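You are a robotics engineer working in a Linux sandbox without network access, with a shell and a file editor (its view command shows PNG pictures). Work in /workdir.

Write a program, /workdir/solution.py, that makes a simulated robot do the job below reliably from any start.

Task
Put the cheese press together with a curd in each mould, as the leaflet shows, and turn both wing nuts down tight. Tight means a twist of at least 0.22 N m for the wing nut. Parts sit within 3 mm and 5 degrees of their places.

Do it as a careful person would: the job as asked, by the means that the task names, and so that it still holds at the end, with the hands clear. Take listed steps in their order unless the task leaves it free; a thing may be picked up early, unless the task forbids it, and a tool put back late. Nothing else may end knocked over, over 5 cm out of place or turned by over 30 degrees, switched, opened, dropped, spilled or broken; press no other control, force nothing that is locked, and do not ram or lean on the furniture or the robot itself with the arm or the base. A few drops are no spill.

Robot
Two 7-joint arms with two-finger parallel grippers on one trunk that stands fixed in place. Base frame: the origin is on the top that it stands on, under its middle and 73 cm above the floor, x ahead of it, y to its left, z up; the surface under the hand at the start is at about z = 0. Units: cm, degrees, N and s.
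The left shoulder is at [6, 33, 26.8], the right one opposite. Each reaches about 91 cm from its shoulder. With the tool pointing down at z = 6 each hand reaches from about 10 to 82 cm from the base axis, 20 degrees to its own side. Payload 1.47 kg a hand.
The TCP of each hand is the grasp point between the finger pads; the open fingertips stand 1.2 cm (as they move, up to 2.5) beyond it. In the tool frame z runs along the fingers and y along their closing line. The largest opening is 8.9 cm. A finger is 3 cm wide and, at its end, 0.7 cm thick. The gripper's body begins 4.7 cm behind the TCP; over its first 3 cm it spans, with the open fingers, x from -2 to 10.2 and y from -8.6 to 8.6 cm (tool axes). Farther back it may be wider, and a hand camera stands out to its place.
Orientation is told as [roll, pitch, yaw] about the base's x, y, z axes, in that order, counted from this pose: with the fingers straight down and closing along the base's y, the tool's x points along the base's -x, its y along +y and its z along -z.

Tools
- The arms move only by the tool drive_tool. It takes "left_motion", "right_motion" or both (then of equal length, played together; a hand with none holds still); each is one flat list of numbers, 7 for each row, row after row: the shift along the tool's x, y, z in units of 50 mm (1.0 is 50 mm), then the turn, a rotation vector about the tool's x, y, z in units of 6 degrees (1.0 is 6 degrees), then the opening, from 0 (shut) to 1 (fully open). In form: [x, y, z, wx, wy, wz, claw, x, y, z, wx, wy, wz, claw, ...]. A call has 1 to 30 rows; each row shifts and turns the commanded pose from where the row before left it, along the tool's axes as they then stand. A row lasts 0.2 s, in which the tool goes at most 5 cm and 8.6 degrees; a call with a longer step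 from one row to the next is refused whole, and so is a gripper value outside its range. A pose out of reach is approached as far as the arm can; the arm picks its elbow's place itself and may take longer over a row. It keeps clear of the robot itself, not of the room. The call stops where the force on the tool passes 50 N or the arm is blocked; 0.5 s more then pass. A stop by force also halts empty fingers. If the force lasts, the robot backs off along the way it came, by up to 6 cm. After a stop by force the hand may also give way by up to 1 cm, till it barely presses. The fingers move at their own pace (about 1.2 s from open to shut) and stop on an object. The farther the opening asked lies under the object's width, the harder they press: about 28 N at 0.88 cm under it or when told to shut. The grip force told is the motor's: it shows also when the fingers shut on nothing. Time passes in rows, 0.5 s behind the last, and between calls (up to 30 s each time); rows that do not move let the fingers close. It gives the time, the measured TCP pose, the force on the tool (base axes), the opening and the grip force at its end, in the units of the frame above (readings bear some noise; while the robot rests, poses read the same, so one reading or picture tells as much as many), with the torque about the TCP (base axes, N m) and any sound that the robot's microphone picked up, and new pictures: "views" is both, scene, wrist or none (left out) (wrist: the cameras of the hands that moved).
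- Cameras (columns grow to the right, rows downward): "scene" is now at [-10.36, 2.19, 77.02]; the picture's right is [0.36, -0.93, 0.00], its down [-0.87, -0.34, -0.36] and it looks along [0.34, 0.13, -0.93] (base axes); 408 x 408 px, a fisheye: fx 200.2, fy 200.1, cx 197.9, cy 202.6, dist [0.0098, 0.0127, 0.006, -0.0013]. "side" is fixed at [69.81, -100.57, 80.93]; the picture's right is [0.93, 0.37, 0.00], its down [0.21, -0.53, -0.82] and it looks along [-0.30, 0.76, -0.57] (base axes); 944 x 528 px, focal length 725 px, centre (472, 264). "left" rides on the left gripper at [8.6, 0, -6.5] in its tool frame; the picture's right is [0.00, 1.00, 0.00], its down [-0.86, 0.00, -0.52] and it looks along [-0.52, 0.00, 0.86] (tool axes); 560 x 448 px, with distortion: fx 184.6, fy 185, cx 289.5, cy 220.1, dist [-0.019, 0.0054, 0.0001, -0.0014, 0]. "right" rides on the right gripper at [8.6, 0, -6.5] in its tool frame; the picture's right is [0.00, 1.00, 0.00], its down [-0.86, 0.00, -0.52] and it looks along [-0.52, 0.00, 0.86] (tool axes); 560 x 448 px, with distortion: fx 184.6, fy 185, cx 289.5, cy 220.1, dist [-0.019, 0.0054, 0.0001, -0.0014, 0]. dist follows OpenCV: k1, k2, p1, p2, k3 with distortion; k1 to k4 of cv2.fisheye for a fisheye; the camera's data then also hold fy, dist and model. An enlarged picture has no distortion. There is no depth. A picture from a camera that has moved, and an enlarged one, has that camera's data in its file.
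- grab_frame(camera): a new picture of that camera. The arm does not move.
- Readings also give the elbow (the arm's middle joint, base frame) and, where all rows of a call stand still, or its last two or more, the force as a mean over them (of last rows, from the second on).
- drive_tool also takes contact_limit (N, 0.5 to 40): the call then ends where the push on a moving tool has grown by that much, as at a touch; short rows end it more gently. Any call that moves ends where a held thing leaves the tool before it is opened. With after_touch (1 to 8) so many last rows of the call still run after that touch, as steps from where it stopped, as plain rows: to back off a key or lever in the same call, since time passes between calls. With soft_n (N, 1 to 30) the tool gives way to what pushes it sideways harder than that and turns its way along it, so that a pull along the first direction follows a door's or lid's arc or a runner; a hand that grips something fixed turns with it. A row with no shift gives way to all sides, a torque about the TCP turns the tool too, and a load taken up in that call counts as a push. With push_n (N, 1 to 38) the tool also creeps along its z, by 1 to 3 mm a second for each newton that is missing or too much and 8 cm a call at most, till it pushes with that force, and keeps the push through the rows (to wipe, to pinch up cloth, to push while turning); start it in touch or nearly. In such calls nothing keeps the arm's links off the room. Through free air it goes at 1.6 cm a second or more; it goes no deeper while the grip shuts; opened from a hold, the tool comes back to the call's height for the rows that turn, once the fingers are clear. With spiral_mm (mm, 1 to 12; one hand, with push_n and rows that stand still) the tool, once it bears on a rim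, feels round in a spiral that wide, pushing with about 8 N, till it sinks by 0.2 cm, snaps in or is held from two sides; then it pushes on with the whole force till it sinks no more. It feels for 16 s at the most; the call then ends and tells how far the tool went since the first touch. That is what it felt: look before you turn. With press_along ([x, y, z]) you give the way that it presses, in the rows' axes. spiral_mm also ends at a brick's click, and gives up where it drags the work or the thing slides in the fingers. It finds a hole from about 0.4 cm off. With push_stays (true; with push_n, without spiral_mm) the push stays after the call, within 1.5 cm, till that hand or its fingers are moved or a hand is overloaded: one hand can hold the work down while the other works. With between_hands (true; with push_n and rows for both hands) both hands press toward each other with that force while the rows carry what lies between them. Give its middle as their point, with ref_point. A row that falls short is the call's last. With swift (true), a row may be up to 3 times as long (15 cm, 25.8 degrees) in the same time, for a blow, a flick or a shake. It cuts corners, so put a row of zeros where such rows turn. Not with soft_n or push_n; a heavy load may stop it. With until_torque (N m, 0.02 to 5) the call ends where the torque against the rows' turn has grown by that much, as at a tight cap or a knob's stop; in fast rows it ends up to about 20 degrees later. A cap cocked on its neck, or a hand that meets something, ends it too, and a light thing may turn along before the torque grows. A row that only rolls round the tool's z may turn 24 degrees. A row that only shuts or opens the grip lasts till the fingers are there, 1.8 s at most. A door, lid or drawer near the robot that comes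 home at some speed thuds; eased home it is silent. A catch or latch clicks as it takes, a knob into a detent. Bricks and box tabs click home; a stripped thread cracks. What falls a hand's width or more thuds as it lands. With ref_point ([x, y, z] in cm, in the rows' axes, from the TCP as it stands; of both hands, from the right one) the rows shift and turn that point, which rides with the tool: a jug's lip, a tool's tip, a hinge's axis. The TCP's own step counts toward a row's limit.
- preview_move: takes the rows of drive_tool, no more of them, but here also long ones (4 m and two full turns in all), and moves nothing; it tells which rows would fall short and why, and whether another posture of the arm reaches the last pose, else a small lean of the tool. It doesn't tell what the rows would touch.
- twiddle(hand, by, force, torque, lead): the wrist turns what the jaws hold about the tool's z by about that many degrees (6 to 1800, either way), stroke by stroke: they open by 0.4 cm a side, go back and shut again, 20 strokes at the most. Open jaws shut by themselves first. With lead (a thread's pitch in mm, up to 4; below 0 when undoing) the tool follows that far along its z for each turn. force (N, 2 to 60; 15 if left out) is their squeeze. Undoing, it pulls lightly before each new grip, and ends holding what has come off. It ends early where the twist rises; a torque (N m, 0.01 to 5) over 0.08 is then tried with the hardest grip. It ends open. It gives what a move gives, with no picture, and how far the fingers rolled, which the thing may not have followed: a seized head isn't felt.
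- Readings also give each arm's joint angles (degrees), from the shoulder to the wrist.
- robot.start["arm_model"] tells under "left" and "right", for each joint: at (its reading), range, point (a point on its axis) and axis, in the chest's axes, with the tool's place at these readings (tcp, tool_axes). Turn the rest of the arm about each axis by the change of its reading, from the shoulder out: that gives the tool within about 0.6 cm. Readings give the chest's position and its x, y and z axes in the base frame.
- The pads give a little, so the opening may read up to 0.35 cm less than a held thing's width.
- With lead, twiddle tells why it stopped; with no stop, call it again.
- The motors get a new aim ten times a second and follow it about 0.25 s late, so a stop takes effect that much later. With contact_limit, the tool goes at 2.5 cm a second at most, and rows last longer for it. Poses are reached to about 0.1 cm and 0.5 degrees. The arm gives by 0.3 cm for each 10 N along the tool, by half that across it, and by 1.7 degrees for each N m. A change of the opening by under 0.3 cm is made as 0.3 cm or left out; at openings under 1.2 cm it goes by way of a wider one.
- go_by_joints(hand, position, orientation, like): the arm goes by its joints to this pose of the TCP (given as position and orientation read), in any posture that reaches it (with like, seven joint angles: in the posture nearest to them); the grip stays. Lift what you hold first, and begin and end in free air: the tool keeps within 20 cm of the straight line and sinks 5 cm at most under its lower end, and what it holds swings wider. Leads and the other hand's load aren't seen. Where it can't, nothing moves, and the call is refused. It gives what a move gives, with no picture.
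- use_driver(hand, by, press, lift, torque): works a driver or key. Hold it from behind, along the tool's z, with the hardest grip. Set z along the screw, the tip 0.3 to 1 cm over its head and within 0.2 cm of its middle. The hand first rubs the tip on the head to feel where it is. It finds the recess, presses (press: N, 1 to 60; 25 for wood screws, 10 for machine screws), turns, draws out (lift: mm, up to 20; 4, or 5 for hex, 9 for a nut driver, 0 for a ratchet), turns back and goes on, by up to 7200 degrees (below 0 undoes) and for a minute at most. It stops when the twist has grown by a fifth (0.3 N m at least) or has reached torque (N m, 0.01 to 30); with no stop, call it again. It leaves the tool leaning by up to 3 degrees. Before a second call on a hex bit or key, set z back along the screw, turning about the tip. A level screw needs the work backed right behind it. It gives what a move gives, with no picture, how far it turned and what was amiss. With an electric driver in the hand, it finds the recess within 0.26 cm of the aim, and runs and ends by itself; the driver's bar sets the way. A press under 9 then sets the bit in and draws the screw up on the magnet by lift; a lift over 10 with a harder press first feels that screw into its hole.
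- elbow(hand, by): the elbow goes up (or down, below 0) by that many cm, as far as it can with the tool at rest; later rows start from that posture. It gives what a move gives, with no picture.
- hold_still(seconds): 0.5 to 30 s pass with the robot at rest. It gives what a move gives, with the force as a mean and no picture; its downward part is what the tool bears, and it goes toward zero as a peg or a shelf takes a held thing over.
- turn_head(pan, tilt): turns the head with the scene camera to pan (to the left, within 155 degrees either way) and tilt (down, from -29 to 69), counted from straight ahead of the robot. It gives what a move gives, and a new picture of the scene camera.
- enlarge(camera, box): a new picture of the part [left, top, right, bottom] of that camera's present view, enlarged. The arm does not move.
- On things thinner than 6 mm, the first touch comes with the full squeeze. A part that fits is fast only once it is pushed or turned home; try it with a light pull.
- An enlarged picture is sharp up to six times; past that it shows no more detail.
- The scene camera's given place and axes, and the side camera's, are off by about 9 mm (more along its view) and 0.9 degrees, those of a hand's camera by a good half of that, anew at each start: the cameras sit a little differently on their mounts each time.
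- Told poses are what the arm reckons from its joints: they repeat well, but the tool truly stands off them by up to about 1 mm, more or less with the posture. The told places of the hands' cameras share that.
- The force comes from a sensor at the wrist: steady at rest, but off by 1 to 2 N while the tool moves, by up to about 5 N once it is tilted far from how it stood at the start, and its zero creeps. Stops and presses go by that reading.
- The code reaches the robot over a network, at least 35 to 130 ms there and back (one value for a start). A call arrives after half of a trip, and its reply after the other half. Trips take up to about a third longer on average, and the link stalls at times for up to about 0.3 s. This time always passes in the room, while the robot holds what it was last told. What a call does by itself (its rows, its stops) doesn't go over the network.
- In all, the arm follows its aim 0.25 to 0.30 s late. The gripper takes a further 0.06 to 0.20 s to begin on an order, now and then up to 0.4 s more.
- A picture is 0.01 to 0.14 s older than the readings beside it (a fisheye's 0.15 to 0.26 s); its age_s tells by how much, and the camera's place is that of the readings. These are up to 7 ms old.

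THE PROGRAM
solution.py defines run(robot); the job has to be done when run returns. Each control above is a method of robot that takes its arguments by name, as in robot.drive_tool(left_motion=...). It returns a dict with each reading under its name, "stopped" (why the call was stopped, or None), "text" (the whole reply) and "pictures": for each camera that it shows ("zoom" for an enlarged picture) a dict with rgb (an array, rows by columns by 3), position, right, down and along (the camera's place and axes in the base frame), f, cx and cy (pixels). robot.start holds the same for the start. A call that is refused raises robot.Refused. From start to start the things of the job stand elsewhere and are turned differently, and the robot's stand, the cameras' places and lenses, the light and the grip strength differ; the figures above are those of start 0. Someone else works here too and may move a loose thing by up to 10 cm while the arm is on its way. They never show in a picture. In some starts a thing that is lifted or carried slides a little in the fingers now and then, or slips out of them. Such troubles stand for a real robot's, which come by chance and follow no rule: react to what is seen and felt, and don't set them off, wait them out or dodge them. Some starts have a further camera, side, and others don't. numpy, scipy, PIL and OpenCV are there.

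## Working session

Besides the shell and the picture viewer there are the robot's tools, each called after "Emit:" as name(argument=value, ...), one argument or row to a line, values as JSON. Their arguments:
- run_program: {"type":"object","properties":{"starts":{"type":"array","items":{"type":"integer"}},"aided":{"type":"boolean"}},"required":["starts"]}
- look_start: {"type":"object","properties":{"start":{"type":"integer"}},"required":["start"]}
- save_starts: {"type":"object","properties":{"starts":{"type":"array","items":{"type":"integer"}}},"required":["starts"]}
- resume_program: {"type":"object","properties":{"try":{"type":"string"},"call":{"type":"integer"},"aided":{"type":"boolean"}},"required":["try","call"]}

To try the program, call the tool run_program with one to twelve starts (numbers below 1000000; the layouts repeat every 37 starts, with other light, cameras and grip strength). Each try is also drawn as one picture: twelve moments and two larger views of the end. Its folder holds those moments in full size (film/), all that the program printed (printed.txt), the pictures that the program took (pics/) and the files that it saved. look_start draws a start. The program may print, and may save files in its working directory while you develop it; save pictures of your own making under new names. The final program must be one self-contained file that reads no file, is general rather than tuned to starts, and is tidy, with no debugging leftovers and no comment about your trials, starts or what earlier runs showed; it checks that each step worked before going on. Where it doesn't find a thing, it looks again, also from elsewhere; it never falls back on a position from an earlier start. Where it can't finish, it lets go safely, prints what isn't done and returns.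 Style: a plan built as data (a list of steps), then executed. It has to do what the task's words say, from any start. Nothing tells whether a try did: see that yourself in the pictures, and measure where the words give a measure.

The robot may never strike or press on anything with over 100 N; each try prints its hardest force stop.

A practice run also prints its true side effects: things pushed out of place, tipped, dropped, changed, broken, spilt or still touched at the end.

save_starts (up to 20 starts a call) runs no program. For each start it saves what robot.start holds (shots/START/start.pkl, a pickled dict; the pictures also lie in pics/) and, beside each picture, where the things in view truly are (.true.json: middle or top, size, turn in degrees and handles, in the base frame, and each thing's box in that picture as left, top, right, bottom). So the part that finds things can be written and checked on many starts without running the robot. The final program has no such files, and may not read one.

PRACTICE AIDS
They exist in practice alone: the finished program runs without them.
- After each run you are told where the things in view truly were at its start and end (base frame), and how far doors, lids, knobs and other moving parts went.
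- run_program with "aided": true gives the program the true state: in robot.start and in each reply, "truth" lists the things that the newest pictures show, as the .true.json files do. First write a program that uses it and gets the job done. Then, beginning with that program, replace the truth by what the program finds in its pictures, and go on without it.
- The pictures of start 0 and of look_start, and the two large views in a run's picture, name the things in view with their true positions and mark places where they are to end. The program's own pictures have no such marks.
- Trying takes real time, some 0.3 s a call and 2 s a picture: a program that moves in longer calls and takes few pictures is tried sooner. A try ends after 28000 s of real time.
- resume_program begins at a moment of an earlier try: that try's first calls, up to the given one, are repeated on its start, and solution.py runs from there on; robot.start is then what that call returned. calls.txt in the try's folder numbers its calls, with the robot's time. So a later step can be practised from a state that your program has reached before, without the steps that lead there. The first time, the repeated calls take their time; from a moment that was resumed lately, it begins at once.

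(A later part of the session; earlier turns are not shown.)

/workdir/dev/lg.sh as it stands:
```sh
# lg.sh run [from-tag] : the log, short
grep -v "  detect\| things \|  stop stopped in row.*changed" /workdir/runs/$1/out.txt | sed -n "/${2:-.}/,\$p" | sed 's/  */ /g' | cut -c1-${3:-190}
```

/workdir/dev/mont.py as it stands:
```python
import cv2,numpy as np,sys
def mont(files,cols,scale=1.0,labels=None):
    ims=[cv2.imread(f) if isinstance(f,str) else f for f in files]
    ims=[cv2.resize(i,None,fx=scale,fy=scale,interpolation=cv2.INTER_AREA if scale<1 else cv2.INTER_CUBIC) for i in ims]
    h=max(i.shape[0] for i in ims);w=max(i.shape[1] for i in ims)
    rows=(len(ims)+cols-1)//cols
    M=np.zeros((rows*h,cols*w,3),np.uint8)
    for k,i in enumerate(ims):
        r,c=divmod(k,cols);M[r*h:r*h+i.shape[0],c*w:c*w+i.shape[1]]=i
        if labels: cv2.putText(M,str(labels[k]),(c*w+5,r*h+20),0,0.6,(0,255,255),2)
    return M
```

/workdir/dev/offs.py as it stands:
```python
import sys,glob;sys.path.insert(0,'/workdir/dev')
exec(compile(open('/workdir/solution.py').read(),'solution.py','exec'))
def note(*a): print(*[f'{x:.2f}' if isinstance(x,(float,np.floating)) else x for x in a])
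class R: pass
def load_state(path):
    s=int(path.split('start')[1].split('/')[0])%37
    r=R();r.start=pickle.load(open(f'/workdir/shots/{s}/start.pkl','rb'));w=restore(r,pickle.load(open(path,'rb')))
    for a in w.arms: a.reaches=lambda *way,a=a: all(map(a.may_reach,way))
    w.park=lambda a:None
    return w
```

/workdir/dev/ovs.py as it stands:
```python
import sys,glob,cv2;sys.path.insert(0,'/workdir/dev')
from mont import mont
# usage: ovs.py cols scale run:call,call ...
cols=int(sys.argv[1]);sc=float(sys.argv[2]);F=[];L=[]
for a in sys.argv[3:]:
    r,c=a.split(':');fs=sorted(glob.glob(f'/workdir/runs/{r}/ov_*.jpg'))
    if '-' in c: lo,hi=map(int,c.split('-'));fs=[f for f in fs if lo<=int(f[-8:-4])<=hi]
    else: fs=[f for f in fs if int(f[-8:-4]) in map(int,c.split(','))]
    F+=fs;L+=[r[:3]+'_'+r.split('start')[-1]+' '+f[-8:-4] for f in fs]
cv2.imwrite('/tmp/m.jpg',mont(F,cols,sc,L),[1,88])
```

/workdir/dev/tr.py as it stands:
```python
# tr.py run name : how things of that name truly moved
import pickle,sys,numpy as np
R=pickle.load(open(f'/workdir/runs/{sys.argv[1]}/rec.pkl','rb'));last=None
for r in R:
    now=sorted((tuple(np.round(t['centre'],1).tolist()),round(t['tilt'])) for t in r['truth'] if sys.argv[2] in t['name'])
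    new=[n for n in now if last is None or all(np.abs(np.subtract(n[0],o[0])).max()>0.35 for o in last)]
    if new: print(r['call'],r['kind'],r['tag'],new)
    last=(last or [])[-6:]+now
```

```bash
cd /workdir; cat dev/reg.py; cat dev/replay.py; head -4 runs/042_start34/out.txt | cut -c1-250; grep -h "  base \[" runs/04[2]_*/out.txt runs/038*/out.txt | grep "#8[0-9] \|#9[0-9] " | awk '{printf "%s ", $(NF-1)}'
```

```text
exec(open('/workdir/dev/replay.py').read())
def note(*a): pass
LOG=[]
def DEBUG(kind,rated,g): pass
for run in sys.argv[1:]:
    t=time.time();w,V=survey_of(run);b=w.bench;old=[x for x in b.things if x.kind is not BASE]
    b.things=[w.built['base']];w.update(V,b.mat.pose[:3,3]-4*X,(30,57))
    new=[x for x in b.things if x.kind is not BASE];out=[]
    for x in new:
        m=[o for o in old if o.kind is x.kind and np.linalg.norm(o.middle-x.middle)<0.4 and abs(lean(o.pose)-lean(x.pose))<10]
        if not m: out.append(('NEW',x.kind.name,x.middle.round(1).tolist(),round(lean(x.pose))))
        else: old.remove(m[0])
    tr=sorted((round(examine(x.kind,x.pose,V,b.besides(x),reach=0.4).trust,2),x.kind.name) for x in new)[:3]
    print(run,len(V),len(new),out,[('LOST',o.kind.name,o.middle.round(1).tolist(),round(lean(o.pose))) for o in old],tr,round(time.time()-t),flush=True)
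exec(open('/workdir/dev/offs.py').read())
import json,resource
def rss(): return resource.getrusage(resource.RUSAGE_SELF).ru_maxrss//1024
@functools.cache
def sides(run): return max((pickle.load(open(f,'rb')).get('sides',{}) for f in glob.glob(f'/workdir/runs/{run}/state_*.pkl')),key=len)
def views_of(run,first,last,w=None,opening=8.9):
    V=[]
    files=sorted(glob.glob(f'/workdir/runs/{run}/pics/*_zoom.json'),key=lambda f:int(f.split('/')[-1].split('_')[0]))
    for (k,cam),f in zip(sorted(sides(run).items()),files):
        if first<=k<=last:
            f=f[:-5]
            c=json.load(open(f+'.json'));c['rgb']=cv2.imread(f+'.png')[...,::-1].copy();side=1 if cam=='left' else -1
            v=View(c,w.arms[side<0].correction if w else np.eye(4),side);v.hand=[(hand_model(opening)[0],v.tool,.12)];v.call=k;V.append(v)
    return V
def survey_of(run):
    w=load_state(f'/workdir/runs/{run}/state_00.pkl');return w,[v for v in views_of(run,0,_N[0],w) if v.focal>250]
def feats(view):
    rgb=cv2.GaussianBlur(view.rgb,(0,0),0.8).astype(np.float32);green=is_green(rgb)
    mat=np.median(rgb[green],axis=0) if green.mean()>0.01 else rgb.mean()*np.array([0.5,0.72,0.6])
    logs=np.log((rgb+4)/(mat+4));return np.stack([logs[...,0]-logs[...,1],logs[...,2]-logs[...,1],logs[...,1]],-1)
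 109.0 #84   detect base (0.57 n2104 [35 -1  1] 0) (0.56 n2171 [36  4  1] 1) (0.45 n2074 [35 -5  1] 0) (0.35 n1913 [36 10  1] 1)
 109.0 #84 things [('base', [35.5, -0.6, 10.2], 0)]
 109.0 #84 level left [35.62 -0.81  1.3 ] [0.38 0.55 0.39]
 109.0 #84 level right [35.49 -0.63  0.96] [ 0.5  -0.05  0.  ]
0.81 0.85 0.92 0.90 0.85 0.83 0.86 0.92 0.65 0.90 0.85 0.88 0.90 0.82 0.82 0.85 0.90 0.92 0.86 0.90 0.69 0.91 0.88 0.88 
```

```bash
cd /workdir; bash dev/lg.sh 042_start24 | sed -n '5,40p' | grep -v "recheck" | cut -c1-150; echo; bash dev/lg.sh 042_start15 | sed -n '5,32p' | grep -v "recheck" | cut -c1-150
```

```text
 98.6 #83 seat spacer 1 0.27 0.45 195
 98.6 #83 seat spacer 2 0.19 0.30 178
 98.6 #83 seat the guide bar 0.27 0.50 1025
 98.6 #83 seat the press bar 0.27 0.64 763
 98.6 #83 seat washer 1 0.24 0.19 287
 98.6 #83 seat washer 2 0.22 0.18 277
 98.6 #83 seat wing nut 1 0.27 0.33 583
 98.6 #83 seat wing nut 2 0.25 0.31 580
 98.6 #83 ===== 00
 133.6 #88 grasp left pan 0.67 [25.91 15.02 4.1 0. 0. 74.97] [ 42.09 -34.92 6.2 -0. 0. 124.82] [ 0. -4.85 3.1 ] 2.10 0.00
 138.7 #92 refit base [-0.12 -0.08 0.02 -0. 0. -0.09] 0.95 0.97 240
 144.2 #96 refit pan [-0.1 0.08 -0.02 0. -0. -0.14] 0.91 1.00 181
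 151.0 #99 TROUBLE the fingers met something beside the pan 
 151.0 #99 ===== t99
 172.0 #117 grasp left pan 0.39 [ 25.84 14.94 4.1 -0. 0. -104.88] [ 41.96 -34.85 6.2 -0. 0. -55.34] [0. 4.85 3.1 ] 2.10 0.00
 181.1 #122 refit base [-0.14 0.02 -0.01 -0. -0. -0.03] 0.97 0.95 241
 186.4 #126 refit pan [ 0.04 0. 0.04 0. -0. -0.17] 0.94 0.99 178
 193.1 #129 TROUBLE the fingers met something beside the pan 
 193.1 #129 ===== t129
 210.4 #147 grasp left mould holder 0.34 [ 31.93 15.82 2.84 0. -0. -15.69] [ 33.86 14.9 2.84 0. -0. -14.77] [0. 0. 1.84] 8.90 0.00
 218.3 #151 refit mould holder [ 0.02 0.09 0.15 0. 0. -0.19] 0.95 0.97 274
 225.4 #154 gripped False 7.76 26.5 [ 0.6 -0.2 0.1] [0.07 0.09 0. ]
 228.8 #158 hold [-0.06 -0.01 -0.14 0.18 0.01 0.14] 0.81 0.94 227 7.76 26.9
 232.6 #162 hold [ 0.01 -0. -0.01 -0.01 0.07 0.07] 0.78 0.95 224 7.76 27.1
 237.2 #164 lower True 0.17 [ 0. 0.4 -1.1] [-0.02 0. -0.01]
 240.9 #167 ===== r167
 258.7 #183 seat the pan 0.00 0.76 0
 258.7 #183 TROUBLE no hand can take the pan 
 258.7 #183 ===== t183
 261.8 #185 grasp left pan 0.94 [25.86 14.91 4.1 0. -0. 75.21] [ 41.9 -34.68 6.2 -0. 0. 124.45] [ 0. -4.85 3.1 ] 2.10 0.00
 266.9 #189 refit base [ 0.12 -0.01 0.03 -0. 0. 0.02] 0.96 0.97 240
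 272.8 #193 refit pan [-0. -0.04 -0.02 -0. 0. -0.2 ] 0.93 1.00 182
 279.4 #196 gripped False 0.29 25.6 [0.3 0.2 0.2] [-0.05 0.04 -0.03]

 105.1 #83 seat spacer 1 0.20 0.33 165
 105.1 #83 seat spacer 2 0.28 0.28 206
 105.1 #83 seat the guide bar 0.24 0.51 958
 105.1 #83 seat the press bar 0.29 0.65 722
 105.1 #83 seat washer 1 0.21 0.16 282
 105.1 #83 seat washer 2 0.24 0.22 313
 105.1 #83 seat wing nut 1 0.25 0.29 566
 105.1 #83 seat wing nut 2 0.28 0.27 594
 105.1 #83 ===== 00
 143.1 #88 grasp left pan 1.17 [21.08 18.25 4.1 -0. 0. 71.74] [ 37.98 -39.02 6.2 -0. 0. 128.99] [ 0. -4.85 3.1 ] 2.10 0.00
 148.8 #92 refit base [-0.03 0.02 -0.03 0. 0. -0.02] 0.91 0.99 249
 154.3 #96 refit pan [ 0.3 -0.02 -0.05 -0. 0. -0.06] 0.80 1.00 185
 162.2 #99 gripped False 0.28 24.0 [0.1 0.3 0.8] [ 0.12 -0.01 -0.01]
 166.0 #103 hold [ 0.04 0.05 -0. -1.52 -0.21 -0.04] 0.85 0.99 87 0.28 24.2
 172.1 #107 hold [ 0.02 0.01 0.42 -4.31 0.42 0.11] 0.75 0.99 90 0.31 23.7
 172.1 #107 refit base [-0. 0.02 0. 0. -0. 0.06] 0.96 0.95 31
 175.0 #110 hold [ 0.05 -0. 0.04 -4.27 0.15 0.04] 0.79 1.00 90 0.31 24.0
 175.0 #110 refit base [-0. 0. 0. 0. -0. 0.03] 0.96 0.95 30
 179.5 #112 lower True 0.46 [0.1 0.2 0.3] [-0.14 0.06 -0.03]
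 184.9 #117 judge pan [ 0.2 0.04 0.02 -0.02 -0.04 -0.56] 0.63 0.99 184
 184.9 #117 judge pan [ 0.24 0.16 0.34 1.74 -1.57 -0.04] 0.77 0.99 184
 201.8 #126 judge pan [ 0.22 0.08 0.04 -0.03 -0.09 -0.22] 0.62 0.99 574
 201.8 #126 judge pan [ 0.25 0.15 0.34 2.2 -1.35 -0.13] 0.77 0.99 605
 201.8 #126 TROUBLE the pan does not sit in its place 
 201.8 #126 ===== t126
 203.9 #128 grasp left pan 1.85 [ 38.13 -39.12 6.72 -1.35 -2.2 129.02] [ 37.99 -38.93 6.2 -0. 0. 128.97] [ 0. -4.85 3.1 ] 2.10 0.00
 206.6 #132 refit base [ 0.04 -0.01 0. -0. -0. -0.09] 0.91 0.88 132
 208.9 #136 refit pan [ 0.03 0. -0.04 -0.63 -0.11 0.04] 0.78 0.99 183
```

```bash
cd /workdir; grep -a "#9[6-9] \|#12[6-9] \|#19[3-6] " runs/042_start24/out.txt | sed 's/  */ /g' | cut -c1-200; sed -n '96,99p;126,129p;193,196p' runs/042_start24/calls.txt; grep -a "fingers met" -B2 runs/042_*/out.txt runs/038_*/out.txt | grep -a "stop \|TROUBLE" | sed 's/  */ /g; s/the force on.*//' | cut -c1-120; python3 dev/ovs.py 3 0.7 042_start24:96,126,193
```

```text
 144.2 #96 refit pan [-0.1 0.08 -0.02 0. -0. -0.14] 0.91 1.00 181
 146.1 #98 stop stopped in row 13 (left hand): the force on the tool changed by as muc
 151.0 #99 TROUBLE the fingers met something beside the pan 
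 151.0 #99 ===== t99
 186.4 #126 refit pan [ 0.04 0. 0.04 0. -0. -0.17] 0.94 0.99 178
 188.3 #128 stop stopped in row 13 (left hand): the force on the tool changed by as muc
 193.1 #129 TROUBLE the fingers met something beside the pan 
 193.1 #129 ===== t129
 272.8 #193 refit pan [-0. -0.04 -0.02 -0. 0. -0.2 ] 0.93 1.00 182
 279.4 #196 gripped False 0.29 25.6 [0.3 0.2 0.2] [-0.05 0.04 -0.03]
96 144.2 s enlarge
97 146.1 s drive_tool
98 149.4 s drive_tool
99 151.0 s drive_tool
126 186.4 s enlarge
127 188.3 s drive_tool
128 191.5 s drive_tool
129 193.1 s drive_tool
193 272.8 s enlarge
194 274.8 s drive_tool
195 278.0 s drive_tool
196 279.4 s drive_tool
runs/042_start15/out.txt- 710.0 #500 stop stopped in row 13 (left hand): 
runs/042_start15/out.txt: 715.1 #501 TROUBLE the fingers met something beside the guide bar 
runs/042_start19/out.txt- 799.9 #545 stop stopped in row 13 (left hand): 
runs/042_start19/out.txt: 805.1 #546 TROUBLE the fingers met something beside the guide bar 
runs/042_start19/out.txt-1024.6 #693 stop stopped in row 13 (left hand): 
runs/042_start19/out.txt:1030.5 #694 TROUBLE the fingers met something beside the washer 
runs/042_start19/out.txt-1066.0 #722 stop stopped in row 13 (left hand): 
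runs/042_start19/out.txt:1071.2 #723 TROUBLE the fingers met something beside the washer 
runs/042_start24/out.txt- 146.1 #98 stop stopped in row 13 (left hand): 
runs/042_start24/out.txt: 151.0 #99 TROUBLE the fingers met something beside the pan 
runs/042_start24/out.txt- 188.3 #128 stop stopped in row 13 (left hand): 
runs/042_start24/out.txt: 193.1 #129 TROUBLE the fingers met something beside the pan 
runs/042_start34/out.txt- 219.0 #130 stop stopped in row 12 (left hand): 
runs/042_start34/out.txt: 223.6 #131 TROUBLE the fingers met something beside the pan 
runs/038_start19/out.txt- 804.9 #506 stop stopped in row 13 (left hand): 
runs/038_start19/out.txt: 810.1 #507 TROUBLE the fingers met something beside the guide bar 
runs/038_start24/out.txt- 660.5 #525 stop stopped in row 13 (left hand): 
runs/038_start24/out.txt: 665.6 #526 TROUBLE the fingers met something beside the guide bar 
```

View /tmp/m.jpg

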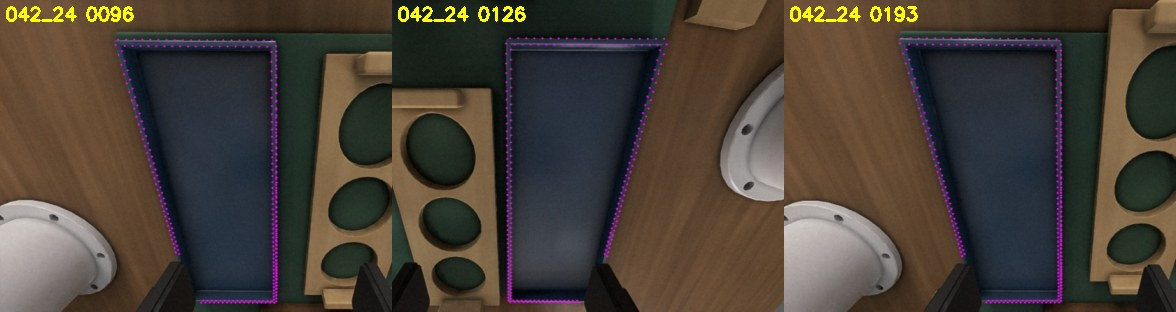

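```bash
cd /workdir; python3 dev/tr.py 042_start19 guide | head; python3 dev/tr.py 042_start15 guide | head -5;  python3 dev/tr.py 038_start19 guide | head -5; grep -a "level" runs/042_start{19,24,15}/out.txt | sed 's/  */ /g'; bash dev/lg.sh 042_start19 "===== 15" | grep -v "recheck\| seat \|preview" | cut -c1-150 | head -100
```

```text
93 base placed [((16.5, -0.7, 0.7), 0)]
582 guide bar held [((16.6, -0.7, 6.2), 0)]
586 guide bar held [((35.5, 3.9, 23.5), 0)]
593 guide bar judged [((35.4, 4.0, 12.3), 0)]
959 wing nut held [((34.9, 4.0, 12.3), 0)]
92 base placed [((12.6, 9.3, 1.4), 7)]
600 guide bar loose [((7.2, 8.0, 1.2), 3)]
608 guide bar held [((10.3, 8.0, 6.8), 3)]
612 guide bar held [((17.6, 9.2, 5.8), 0)]
624 base placed [((17.6, 9.2, 1.7), 0)]
93 base placed [((16.5, -0.7, 0.7), 0)]
553 guide bar held [((16.6, -0.7, 6.2), 0)]
557 guide bar held [((35.5, 3.9, 23.5), 1)]
580 guide bar judged [((35.2, 3.6, 12.3), 0)]
runs/042_start19/out.txt: 108.7 #84 level left [35.41 4.17 1.03] [-0.4 0.83 -0.01]
runs/042_start19/out.txt: 108.7 #84 level right [35.6 3.89 1.07] [-0.31 -0.24 0.17]
runs/042_start24/out.txt: 98.6 #83 level left [35.62 9.13 0.99] [ 0.24 0.64 -1.16]
runs/042_start24/out.txt: 98.6 #83 level right [35.67 8.91 1.04] [0.11 0.18 0.08]
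runs/042_start15/out.txt: 105.1 #83 level left [30.66 9.09 1.14] [-0.25 -0.26 0.45]
runs/042_start15/out.txt: 105.1 #83 level right [30.56 8.77 1.16] [-0.45 0.1 -0.31]
 925.8 #622 ===== 15
 925.8 #623 grasp left washer 0.72 [ 42.14 6.34 4.17 -0. -0. -62.41] [ 32.94 -26.41 19.33 -0. 0. -33.68] [0. 0. 2.23] 4.60 0.45
 929.9 #627 refit base [-0.04 -0.01 0. -0. -0. -0.05] 0.96 0.89 16
 934.1 #631 refit washer [-0.11 0.03 -0.02 0. 0. -0. ] 0.92 0.96 55
 941.6 #634 gripped False 2.68 27.7 [-1.8 -2.6 -0.2] [-0.09 0.15 -0.01]
 942.9 #636 stop stopped in row 3 (left hand): the held thing left the tool; the comman
 944.3 #636 TROUBLE the left hand did not get there: stopped in row 3 (left hand): the held thing left the tool; the commanded pose is now the measure
 944.3 #636 ===== t636
 965.2 #655 grasp left washer 0.73 [ 43.07 13.61 4.12 0. 0. -49.66] [ 32.92 -26.34 19.33 -0. 0. -3.8 ] [0. 0. 2.23] 4.60 0.45
 974.0 #659 refit base [-0.01 -0.05 0. 0. -0. -0. ] 0.97 0.76 11
 978.7 #663 refit washer [ 0.08 0.01 -0.01 -0. -0. 0. ] 0.93 0.95 55
 986.5 #666 gripped False 2.76 24.6 [0.7 0. 0.4] [-0.01 0.12 -0.01]
 990.2 #670 hold [-0.24 -0.07 -0.02 0.01 0.86 -0. ] 0.92 0.89 50 2.76 24.3
 994.5 #674 hold [-0.01 -0. 0.01 0.01 0.02 -0. ] 0.89 0.94 50 2.76 24.1
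 994.5 #674 refit base [-0.01 -0.01 0. 0. -0. 0.01] 0.95 0.76 9
 998.3 #676 lower True 1.97 [0.2 0.1 1.1] [ 0.01 0.09 -0.02]
 998.3 #677 stop stopped in row 2 (left hand): it sank and bears again, or is held from
1005.5 #677 spiral [-0.24 0.05 -2.72] stopped in row 2 (left hand): it sank and bears again, or is held from two sides; the commanded pose is now the 
1005.5 #677 lower False -0.75 [ 0.6 -0.4 1.5] [-0.03 0.09 -0.02]
1010.5 #682 judge washer [-0.06 0.01 0. 0. -0. 0. ] 0.98 0.97 35
1010.5 #682 judge washer [-0.07 0.01 0.01 0.09 0.02 0. ] 0.98 0.97 32
1010.5 #682 ===== 16
1010.5 #683 grasp left washer 1.49 [ 44.85 8.34 3.6 0. -0. -36.31] [ 52.07 -55.65 19.7 -0. 0. 25.52] [0. 0. 2.6] 4.60 0.15
1015.7 #687 refit base [ 0.05 0.03 0. 0. -0. 0.05] 0.85 0.82 28
1021.6 #691 refit washer [-0.03 -0.02 0. 0. -0. 0. ] 0.94 0.98 55
1030.5 #694 TROUBLE the fingers met something beside the washer 
1030.5 #694 ===== t694
1050.5 #712 grasp left washer 1.52 [ 44.88 8.32 3.6 0. -0. -66.29] [ 52.14 -55.65 19.7 -0. 0. -4.44] [0. 0. 2.6] 4.60 0.15
1058.7 #716 refit base [ 0.03 0.07 -0. -0. -0. -0.08] 0.88 0.82 50
1063.8 #720 refit washer [-0.04 -0.04 -0. 0. -0. 0. ] 0.95 0.99 55
1071.2 #723 TROUBLE the fingers met something beside the washer 
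1071.2 #723 ===== t723
1090.5 #741 grasp left washer 0.70 [44.85 8.34 3.6 0. 0. -6.31] [34.39 1.86 3.6 0. -0. -1.74] [0. 0. 2.6] 4.60 0.00
1097.8 #745 refit washer [ 0.01 -0.02 -0. -0. 0. 0. ] 0.94 0.98 55
1105.2 #748 gripped False 2.6 27.0 [ 0.8 -0.1 0.1] [ 0. 0.11 -0.02]
1109.2 #752 hold [-0.38 -0.07 -0.05 -0.01 0.17 0. ] 0.93 0.86 46 2.6 27.0
1112.1 #756 hold [-0.01 -0. 0. 0.01 -0.08 0. ] 0.95 0.88 46 2.6 27.4
1116.7 #758 lower True -0.05 [0.6 0.3 0.8] [-0.04 0.1 -0.02]
1120.6 #761 ===== r761
1120.6 #762 grasp left washer 1.41 [ 34.39 1.86 3.6 0. -0. -31.74] [ 52.19 -55.61 19.7 -0. 0. 25.45] [0. 0. 2.6] 4.60 0.15
1126.6 #766 refit base [-0.01 -0.03 0. 0. -0. 0.03] 0.87 0.79 29
1131.5 #770 refit washer [-0.43 0.04 -0. 0. -0. 0. ] 0.89 0.96 55
1139.3 #773 gripped False 2.76 24.3 [0.6 0.3 0.4] [-0.03 0.09 -0.02]
1143.1 #777 hold [-0.15 -0.08 0. -0.01 0.75 0. ] 0.93 0.86 50 2.76 23.8
1148.3 #781 hold [-0.01 -0. 0.01 -0.01 -0.01 0. ] 0.85 0.93 50 2.76 23.6
1148.3 #781 refit base [-0.01 -0.01 0. 0. -0. 0.01] 0.90 0.79 24
1151.8 #783 lower True 2.29 [0.7 0.2 0.7] [-0.02 0.08 -0.02]
1151.8 #784 stop stopped in row 2 (left hand): it sank and bears again, or is held from
1158.8 #784 spiral [-0.2 0.05 -2.7 ] stopped in row 2 (left hand): it sank and bears again, or is held from two sides; the commanded pose is now the m
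1158.8 #784 lower False -0.41 [0.5 0.3 2.3] [ 0. 0.08 -0.02]
1164.1 #789 judge washer [ 0.04 -0.08 -0. 0. 0. -0. ] 0.98 0.97 35
1164.1 #789 judge washer [ 0.03 -0.08 0.01 0.06 0.23 -0. ] 0.98 0.97 35
1164.1 #789 ===== 17
1171.9 #792 grasp right wing nut 13.69 [41.89 11.33 3.52 0.08 -1.72 -8.61] [ 35.49 14.49 3.96 52.02 -29.89 45.63] [-2. 0. 1.6] 6.40 0.00
1177.4 #796 refit wing nut [-0.34 0.01 0.2 0.71 -3.35 17.22] 0.90 0.99 96
1186.0 #799 surface True -0.10 [ 0.7 -0.4 1.2]
1188.9 #801 gripped False 4.48 27.3 [ 0.5 -0.7 1.2] [0.09 0.05 0. ]
1192.6 #805 hold [ 0.02 0.09 0.01 -0.23 -1.3 0.08] 0.88 0.99 98 4.48 27.0
1192.6 #807 stop stopped in row 12 (right hand): the held thing left the tool; the comm
1196.2 #807 TROUBLE the right hand did not get there: stopped in row 12 (right hand): the held thing left the tool; the commanded pose is now the meas
1196.2 #807 ===== t807
1218.8 #825 base [ 0.26 0.2 0.04 -0. -0. -0.09] 0.84 633
1218.8 #826 grasp right wing nut 13.92 [ 35.69 9.31 3.48 -0.74 -0.1 -91.7 ] [35.17 11.22 3.96 60. 0.12 78.9 ] [-2. 0. 1.6] 6.40 0.00
1226.1 #830 refit wing nut [ 0.09 0.04 0.07 0.2 -0.75 -0.58] 0.94 0.98 97
1233.8 #833 surface True -0.15 [ 0.1 -0.6 2.4]
1236.8 #835 gripped False 4.48 27.2 [ 0.3 -0.4 2. ] [ 0.08 0.04 -0.01]
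1240.5 #839 hold [ 0.09 0.09 0.07 0.31 -0.54 -0.13] 0.90 0.99 99 4.48 27.3
1247.8 #843 hold [-0.02 0.01 0.02 0.24 0.2 0.17] 0.94 0.99 99 4.48 27.1
1251.8 #845 lower True 0.11 [ 0. -1. 1.] [-0.08 0.02 0.12]
1255.8 #848 ===== r848
1255.8 #849 grasp right wing nut 1.64 [35.25 11.83 3.82 0. -0. 62.24] [ 59.1 59.8 21.17 -0. 0. -60.01] [0. 0. 2.82] 6.40 0.00
1261.2 #853 refit base [ 0.05 0. -0. -0. -0. -0. ] 0.93 0.62 8
1266.5 #857 refit wing nut [ -0. -0.02 -0. 0. -0. -11.38] 0.24 0.45 102
1266.5 #857 TROUBLE the wing nut is no longer where it was 
1266.5 #857 ===== t857
1286.3 #874 base [-0.03 0.04 0.02 -0. -0. -0.11] 0.85 545
1286.3 #875 grasp right wing nut 1.46 [34.73 9.82 3.82 -0. 0. -1.69] [ 59.12 59.73 21.17 -0. 0. -60.05] [0. 0. 2.82] 6.40 0.00
1293.5 #879 refit base [ 0.01 -0.04 0. 0. 0. 0.01] 0.93 0.76 11
1298.7 #883 refit wing nut [-0.03 -0.11 0.01 0. 0. 1.15] 0.90 0.96 103
1305.7 #886 gripped False 4.56 23.4 [ 0. -0.5 1.1] [ 0.07 -0.01 0. ]
1309.5 #890 hold [-0.03 0.12 0.04 0.02 -1.2 -0.12] 0.95 0.99 98 4.56 24.0
1315.0 #894 hold [-0.01 0. 0.02 0.03 0.03 -0.05] 0.90 0.99 98 4.56 23.8
1315.0 #894 refit base [ 0. -0. 0. 0. 0. 0.] 0.92 0.76 7
1319.9 #896 lower True -0.06 [0.3 0.2 1. ] [ 0.01 0.01 -0.01]
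1325.2 #901 judge wing nut [-0.01 0.02 0. -0. -0. 0.09] 0.92 0.99 101
1325.2 #901 judge wing nut [-0. -0.02 0.09 0.14 -0.18 0.01] 0.93 0.99 101
1325.2 #901 ===== 18
1355.7 #917 base [ 0.04 0.1 -0.04 0. -0. 0.07] 0.87 457
1355.7 #918 nudge right [ 51.73 -40.19 0.96] [ 49.11 -40.19 3.63] [ 53.86 -40.19 3.63]
1391.3 #941 base [ 0. 0.02 -0.03 0. -0. 0.04] 0.83 462
1391.3 #941 ===== r941
1391.3 #942 grasp right wing nut 14.82 [48.62 -8.12 2.47 -0.02 1.2 9.17] [ 40.55 2.4 3.44 -60. -0.12 -92.28] [-1.4 -0. 1.6] 6.40 0.15
1399.7 #946 refit wing nut [-0.01 -0.06 0.1 -1.44 -1.62 0.4 ] 0.91 0.98 97
1407.2 #949 surface True -0.12 [-0.1 0.2 0.8]
1410.1 #951 gripped False 4.48 27.7 [0. 0. 1.1] [ 0.04 -0.01 -0.02]
1413.9 #955 hold [ 0.04 0.15 0.05 0.46 -0.56 -0.2 ] 0.88 0.99 98 4.48 27.5
1419.3 #959 hold [-0.02 0.01 0.01 0.29 -0.08 0.05] 0.91 0.99 98 4.48 27.6
1420.7 #961 stop stopped in row 9 (right hand): the arm was blocked (hand on something 
1423.2 #961 lower True 1.52 [0.1 0.2 0.6] [ 0.16 0. -0.11]
1427.3 #964 ===== r964
```

```bash
cd /workdir; ls; wc -l src/*; cat dev/build.sh; cat dev/r11.py; cat dev/hooks.py
```

```text
dev
pics
runs
shots
solution.py
src
src_bak5
src_bak6
src_bak7
src_bak8
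src_bak9
start0
tmp
   192 src/a_geometry.py
   187 src/b_kit.py
   159 src/c_fit.py
   254 src/d_find.py
   190 src/e_arm.py
   291 src/f_grasp.py
   712 src/g_work.py
    26 src/h_plan.py
    21 src/i_run.py
  2032 total
cd /workdir; cat src/[a-i]_*.py dev/hooks.py "$@" > solution.py; python3 -m pyflakes solution.py 2>/dev/null | head
def run(robot):
    global Worker
    w=begin(robot);Worker=lambda *a:w
    _run(robot);note('RESULT',[s.name for s in w.undone()][:1],'real',time.time()-_T0)


# ---- dev hooks
import pickle, time, traceback, os
np.set_printoptions(precision=2,suppress=True,linewidth=250)
_F=None;_T0=time.time();_W=None;_N=[0]
def note(*a):
    global _F
    if _F is None:_F=open('out.txt','w')
    c=_W.link.reply['clock'] if _W else 0
    print(f'{c:6.1f} #{_N[0]}',*[f'{x:.2f}' if isinstance(x,(float,np.floating)) else x for x in a],file=_F,flush=True)
def DEBUG(kind,rated,g): note('  detect',kind.name,' '.join(f'({f.trust:.2f} n{f.count} {f.pose[:3,3].round().astype(int)} {lean(f.pose):.0f})' for f in sorted(rated,key=lambda f:-f.trust)[:4]))
REC=[];_S={};DELTA=False
def SHOW(view,kind,fr,tag=''):
    mid=carry(fr,kind.shape.middle);ax=turn(Z*heading(view.tool[:3,0]));T=_TRUTH.get('now',[])
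    if T:
        arm=_W.arms[view.side<0];REC.append(dict(call=_N[0],kind=kind.name,tag=tag,pose=fr,mid=mid,tool=view.tool,aim=arm.aim,side=view.side,truth=[{k:t[k] for k in('name','centre','yaw','tilt')} for t in T],corr=arm.correction))
    im=_S.get(id(view))
    if im is None or im[0] is not view: _S.clear();im=_S[id(view)]=(view,view.rgb[...,::-1].copy(),_N[0])
    sh=kind.shape;P=carry(fr,sh.outline(carry(inverse(fr),view.eye)));ok=view.open_to(P,[(sh,fr,-.03)])
    for u in view.project(P[ok])[0]: cv2.circle(im[1],tuple(np.round(u*16).astype(int).tolist()),14,(255,0,255),-1,cv2.LINE_AA,4)
    cv2.imwrite(f'ov_{im[2]:04d}.jpg',im[1])
_TRUTH={}
def truth_of(w,thing):
    T=[t for t in _TRUTH.get('now',[]) if np.linalg.norm(np.array(t['centre'])-thing.middle)<1.5 and t['name'].split()[-1][:4] in thing.kind.name+' round']
    note('  truth',thing.middle,[(t['name'],t['centre'],t['foot_top_z'],t['tilt'],t['yaw']) for t in T])
class Counted:
    def __init__(s,r): s._r=r;s.start=r.start;s.Refused=r.Refused
    def __getattr__(s,k):
        f=getattr(s._r,k)
        def g(**kw):
            _N[0]+=1;r=f(**kw)
            if k=='enlarge': _SIDES[_N[0]]=kw['camera']
            if k=='enlarge' and _W and DELTA:
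                a=[a for a in _W.arms if a.name==kw['camera']][0];note('  delta',differences(np.array([pose(a.aim[:3,3]),pose(a.pose[:3,3])]))[0,:3],turn_vector(a.pose[:3,:3]@a.aim[:3,:3].T))
            if r.get('truth'): _TRUTH['now']=r['truth']['things'] if isinstance(r['truth'],dict) else r['truth']
            if k=='preview_move' and 'fall short' in r['text']: note('  preview',r['text'][:150].replace('\n',' '))
            elif k not in('preview_move','enlarge') and r.get('stopped'): note('  stop',r['stopped'][:70])
            return r
        return g
KINDS={k.name:k for k in(BASE,*PARTS)}
def dump(w,tag):
    b=w.bench
    if not w.built: return
    pickle.dump(dict(call=_N[0],sides=_SIDES,tag=tag,key=KEY(w.link.reply),mat=b.mat.pose,things=[(t.kind.name,t.pose,t.placed) for t in b.things],built={k:b.things.index(t) for k,t in w.built.items()},
        arms=[dict(correction=a.correction,bias=a.bias,aim=a.aim,claw=a.claw,lens={**a.lens,'rgb':np.zeros(a.lens['rgb'].shape[:2]+(0,),np.uint8)}) for a in w.arms]),open(f'state_{tag}.pkl','wb'))
    note('=====',tag)
    if REC: pickle.dump(REC,open('rec.pkl','wb'))
def KEY(r): return np.r_[r['left_joint angles'],r['right_joint angles'],r['left_position'],r['right_position'],r['clock']/10]
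def find_state(robot):
    import glob
    if robot.start['clock']<1: return None
    best=min(((np.abs(d['key']-KEY(robot.start)).max(),i,d) for i,f in enumerate(sorted(glob.glob('/workdir/runs/*/state_*.pkl'))[::-1][:400]) for d in [pickle.load(open(f,'rb'))] if 'key' in d),key=lambda e:e[:2])
    note('resume',best[0],best[2]['tag']);return best[2]
def restore(robot,d):
    robot.start=dict(robot.start);robot.start['pictures']={n:a['lens'] for n,a in zip(('left','right'),d['arms'])}
    robot.start['pictures']={n:{**p,'rgb':np.zeros(p['rgb'].shape[:2]+(3,),np.uint8)} for n,p in robot.start['pictures'].items()};w=_Worker(robot,PLAN);w.bench=Bench(d['mat']);w.bench.things=[Thing(KINDS[n],p,pl) for n,p,pl in d['things']];w.built={k:w.bench.things[i] for k,i in d['built'].items()}
    w.built[PLAN[0].name]=w.built['base']
    for a,x in zip(w.arms,d['arms']): a.__dict__.update(x)
    _N[0]=d['call'];return w

_SIDES={};_Worker=Worker;_run=run
def begin(robot):
    global _W
    robot=Counted(robot);d=find_state(robot)
    _W=restore(robot,d) if d else _Worker(robot,PLAN)
    return _W
```

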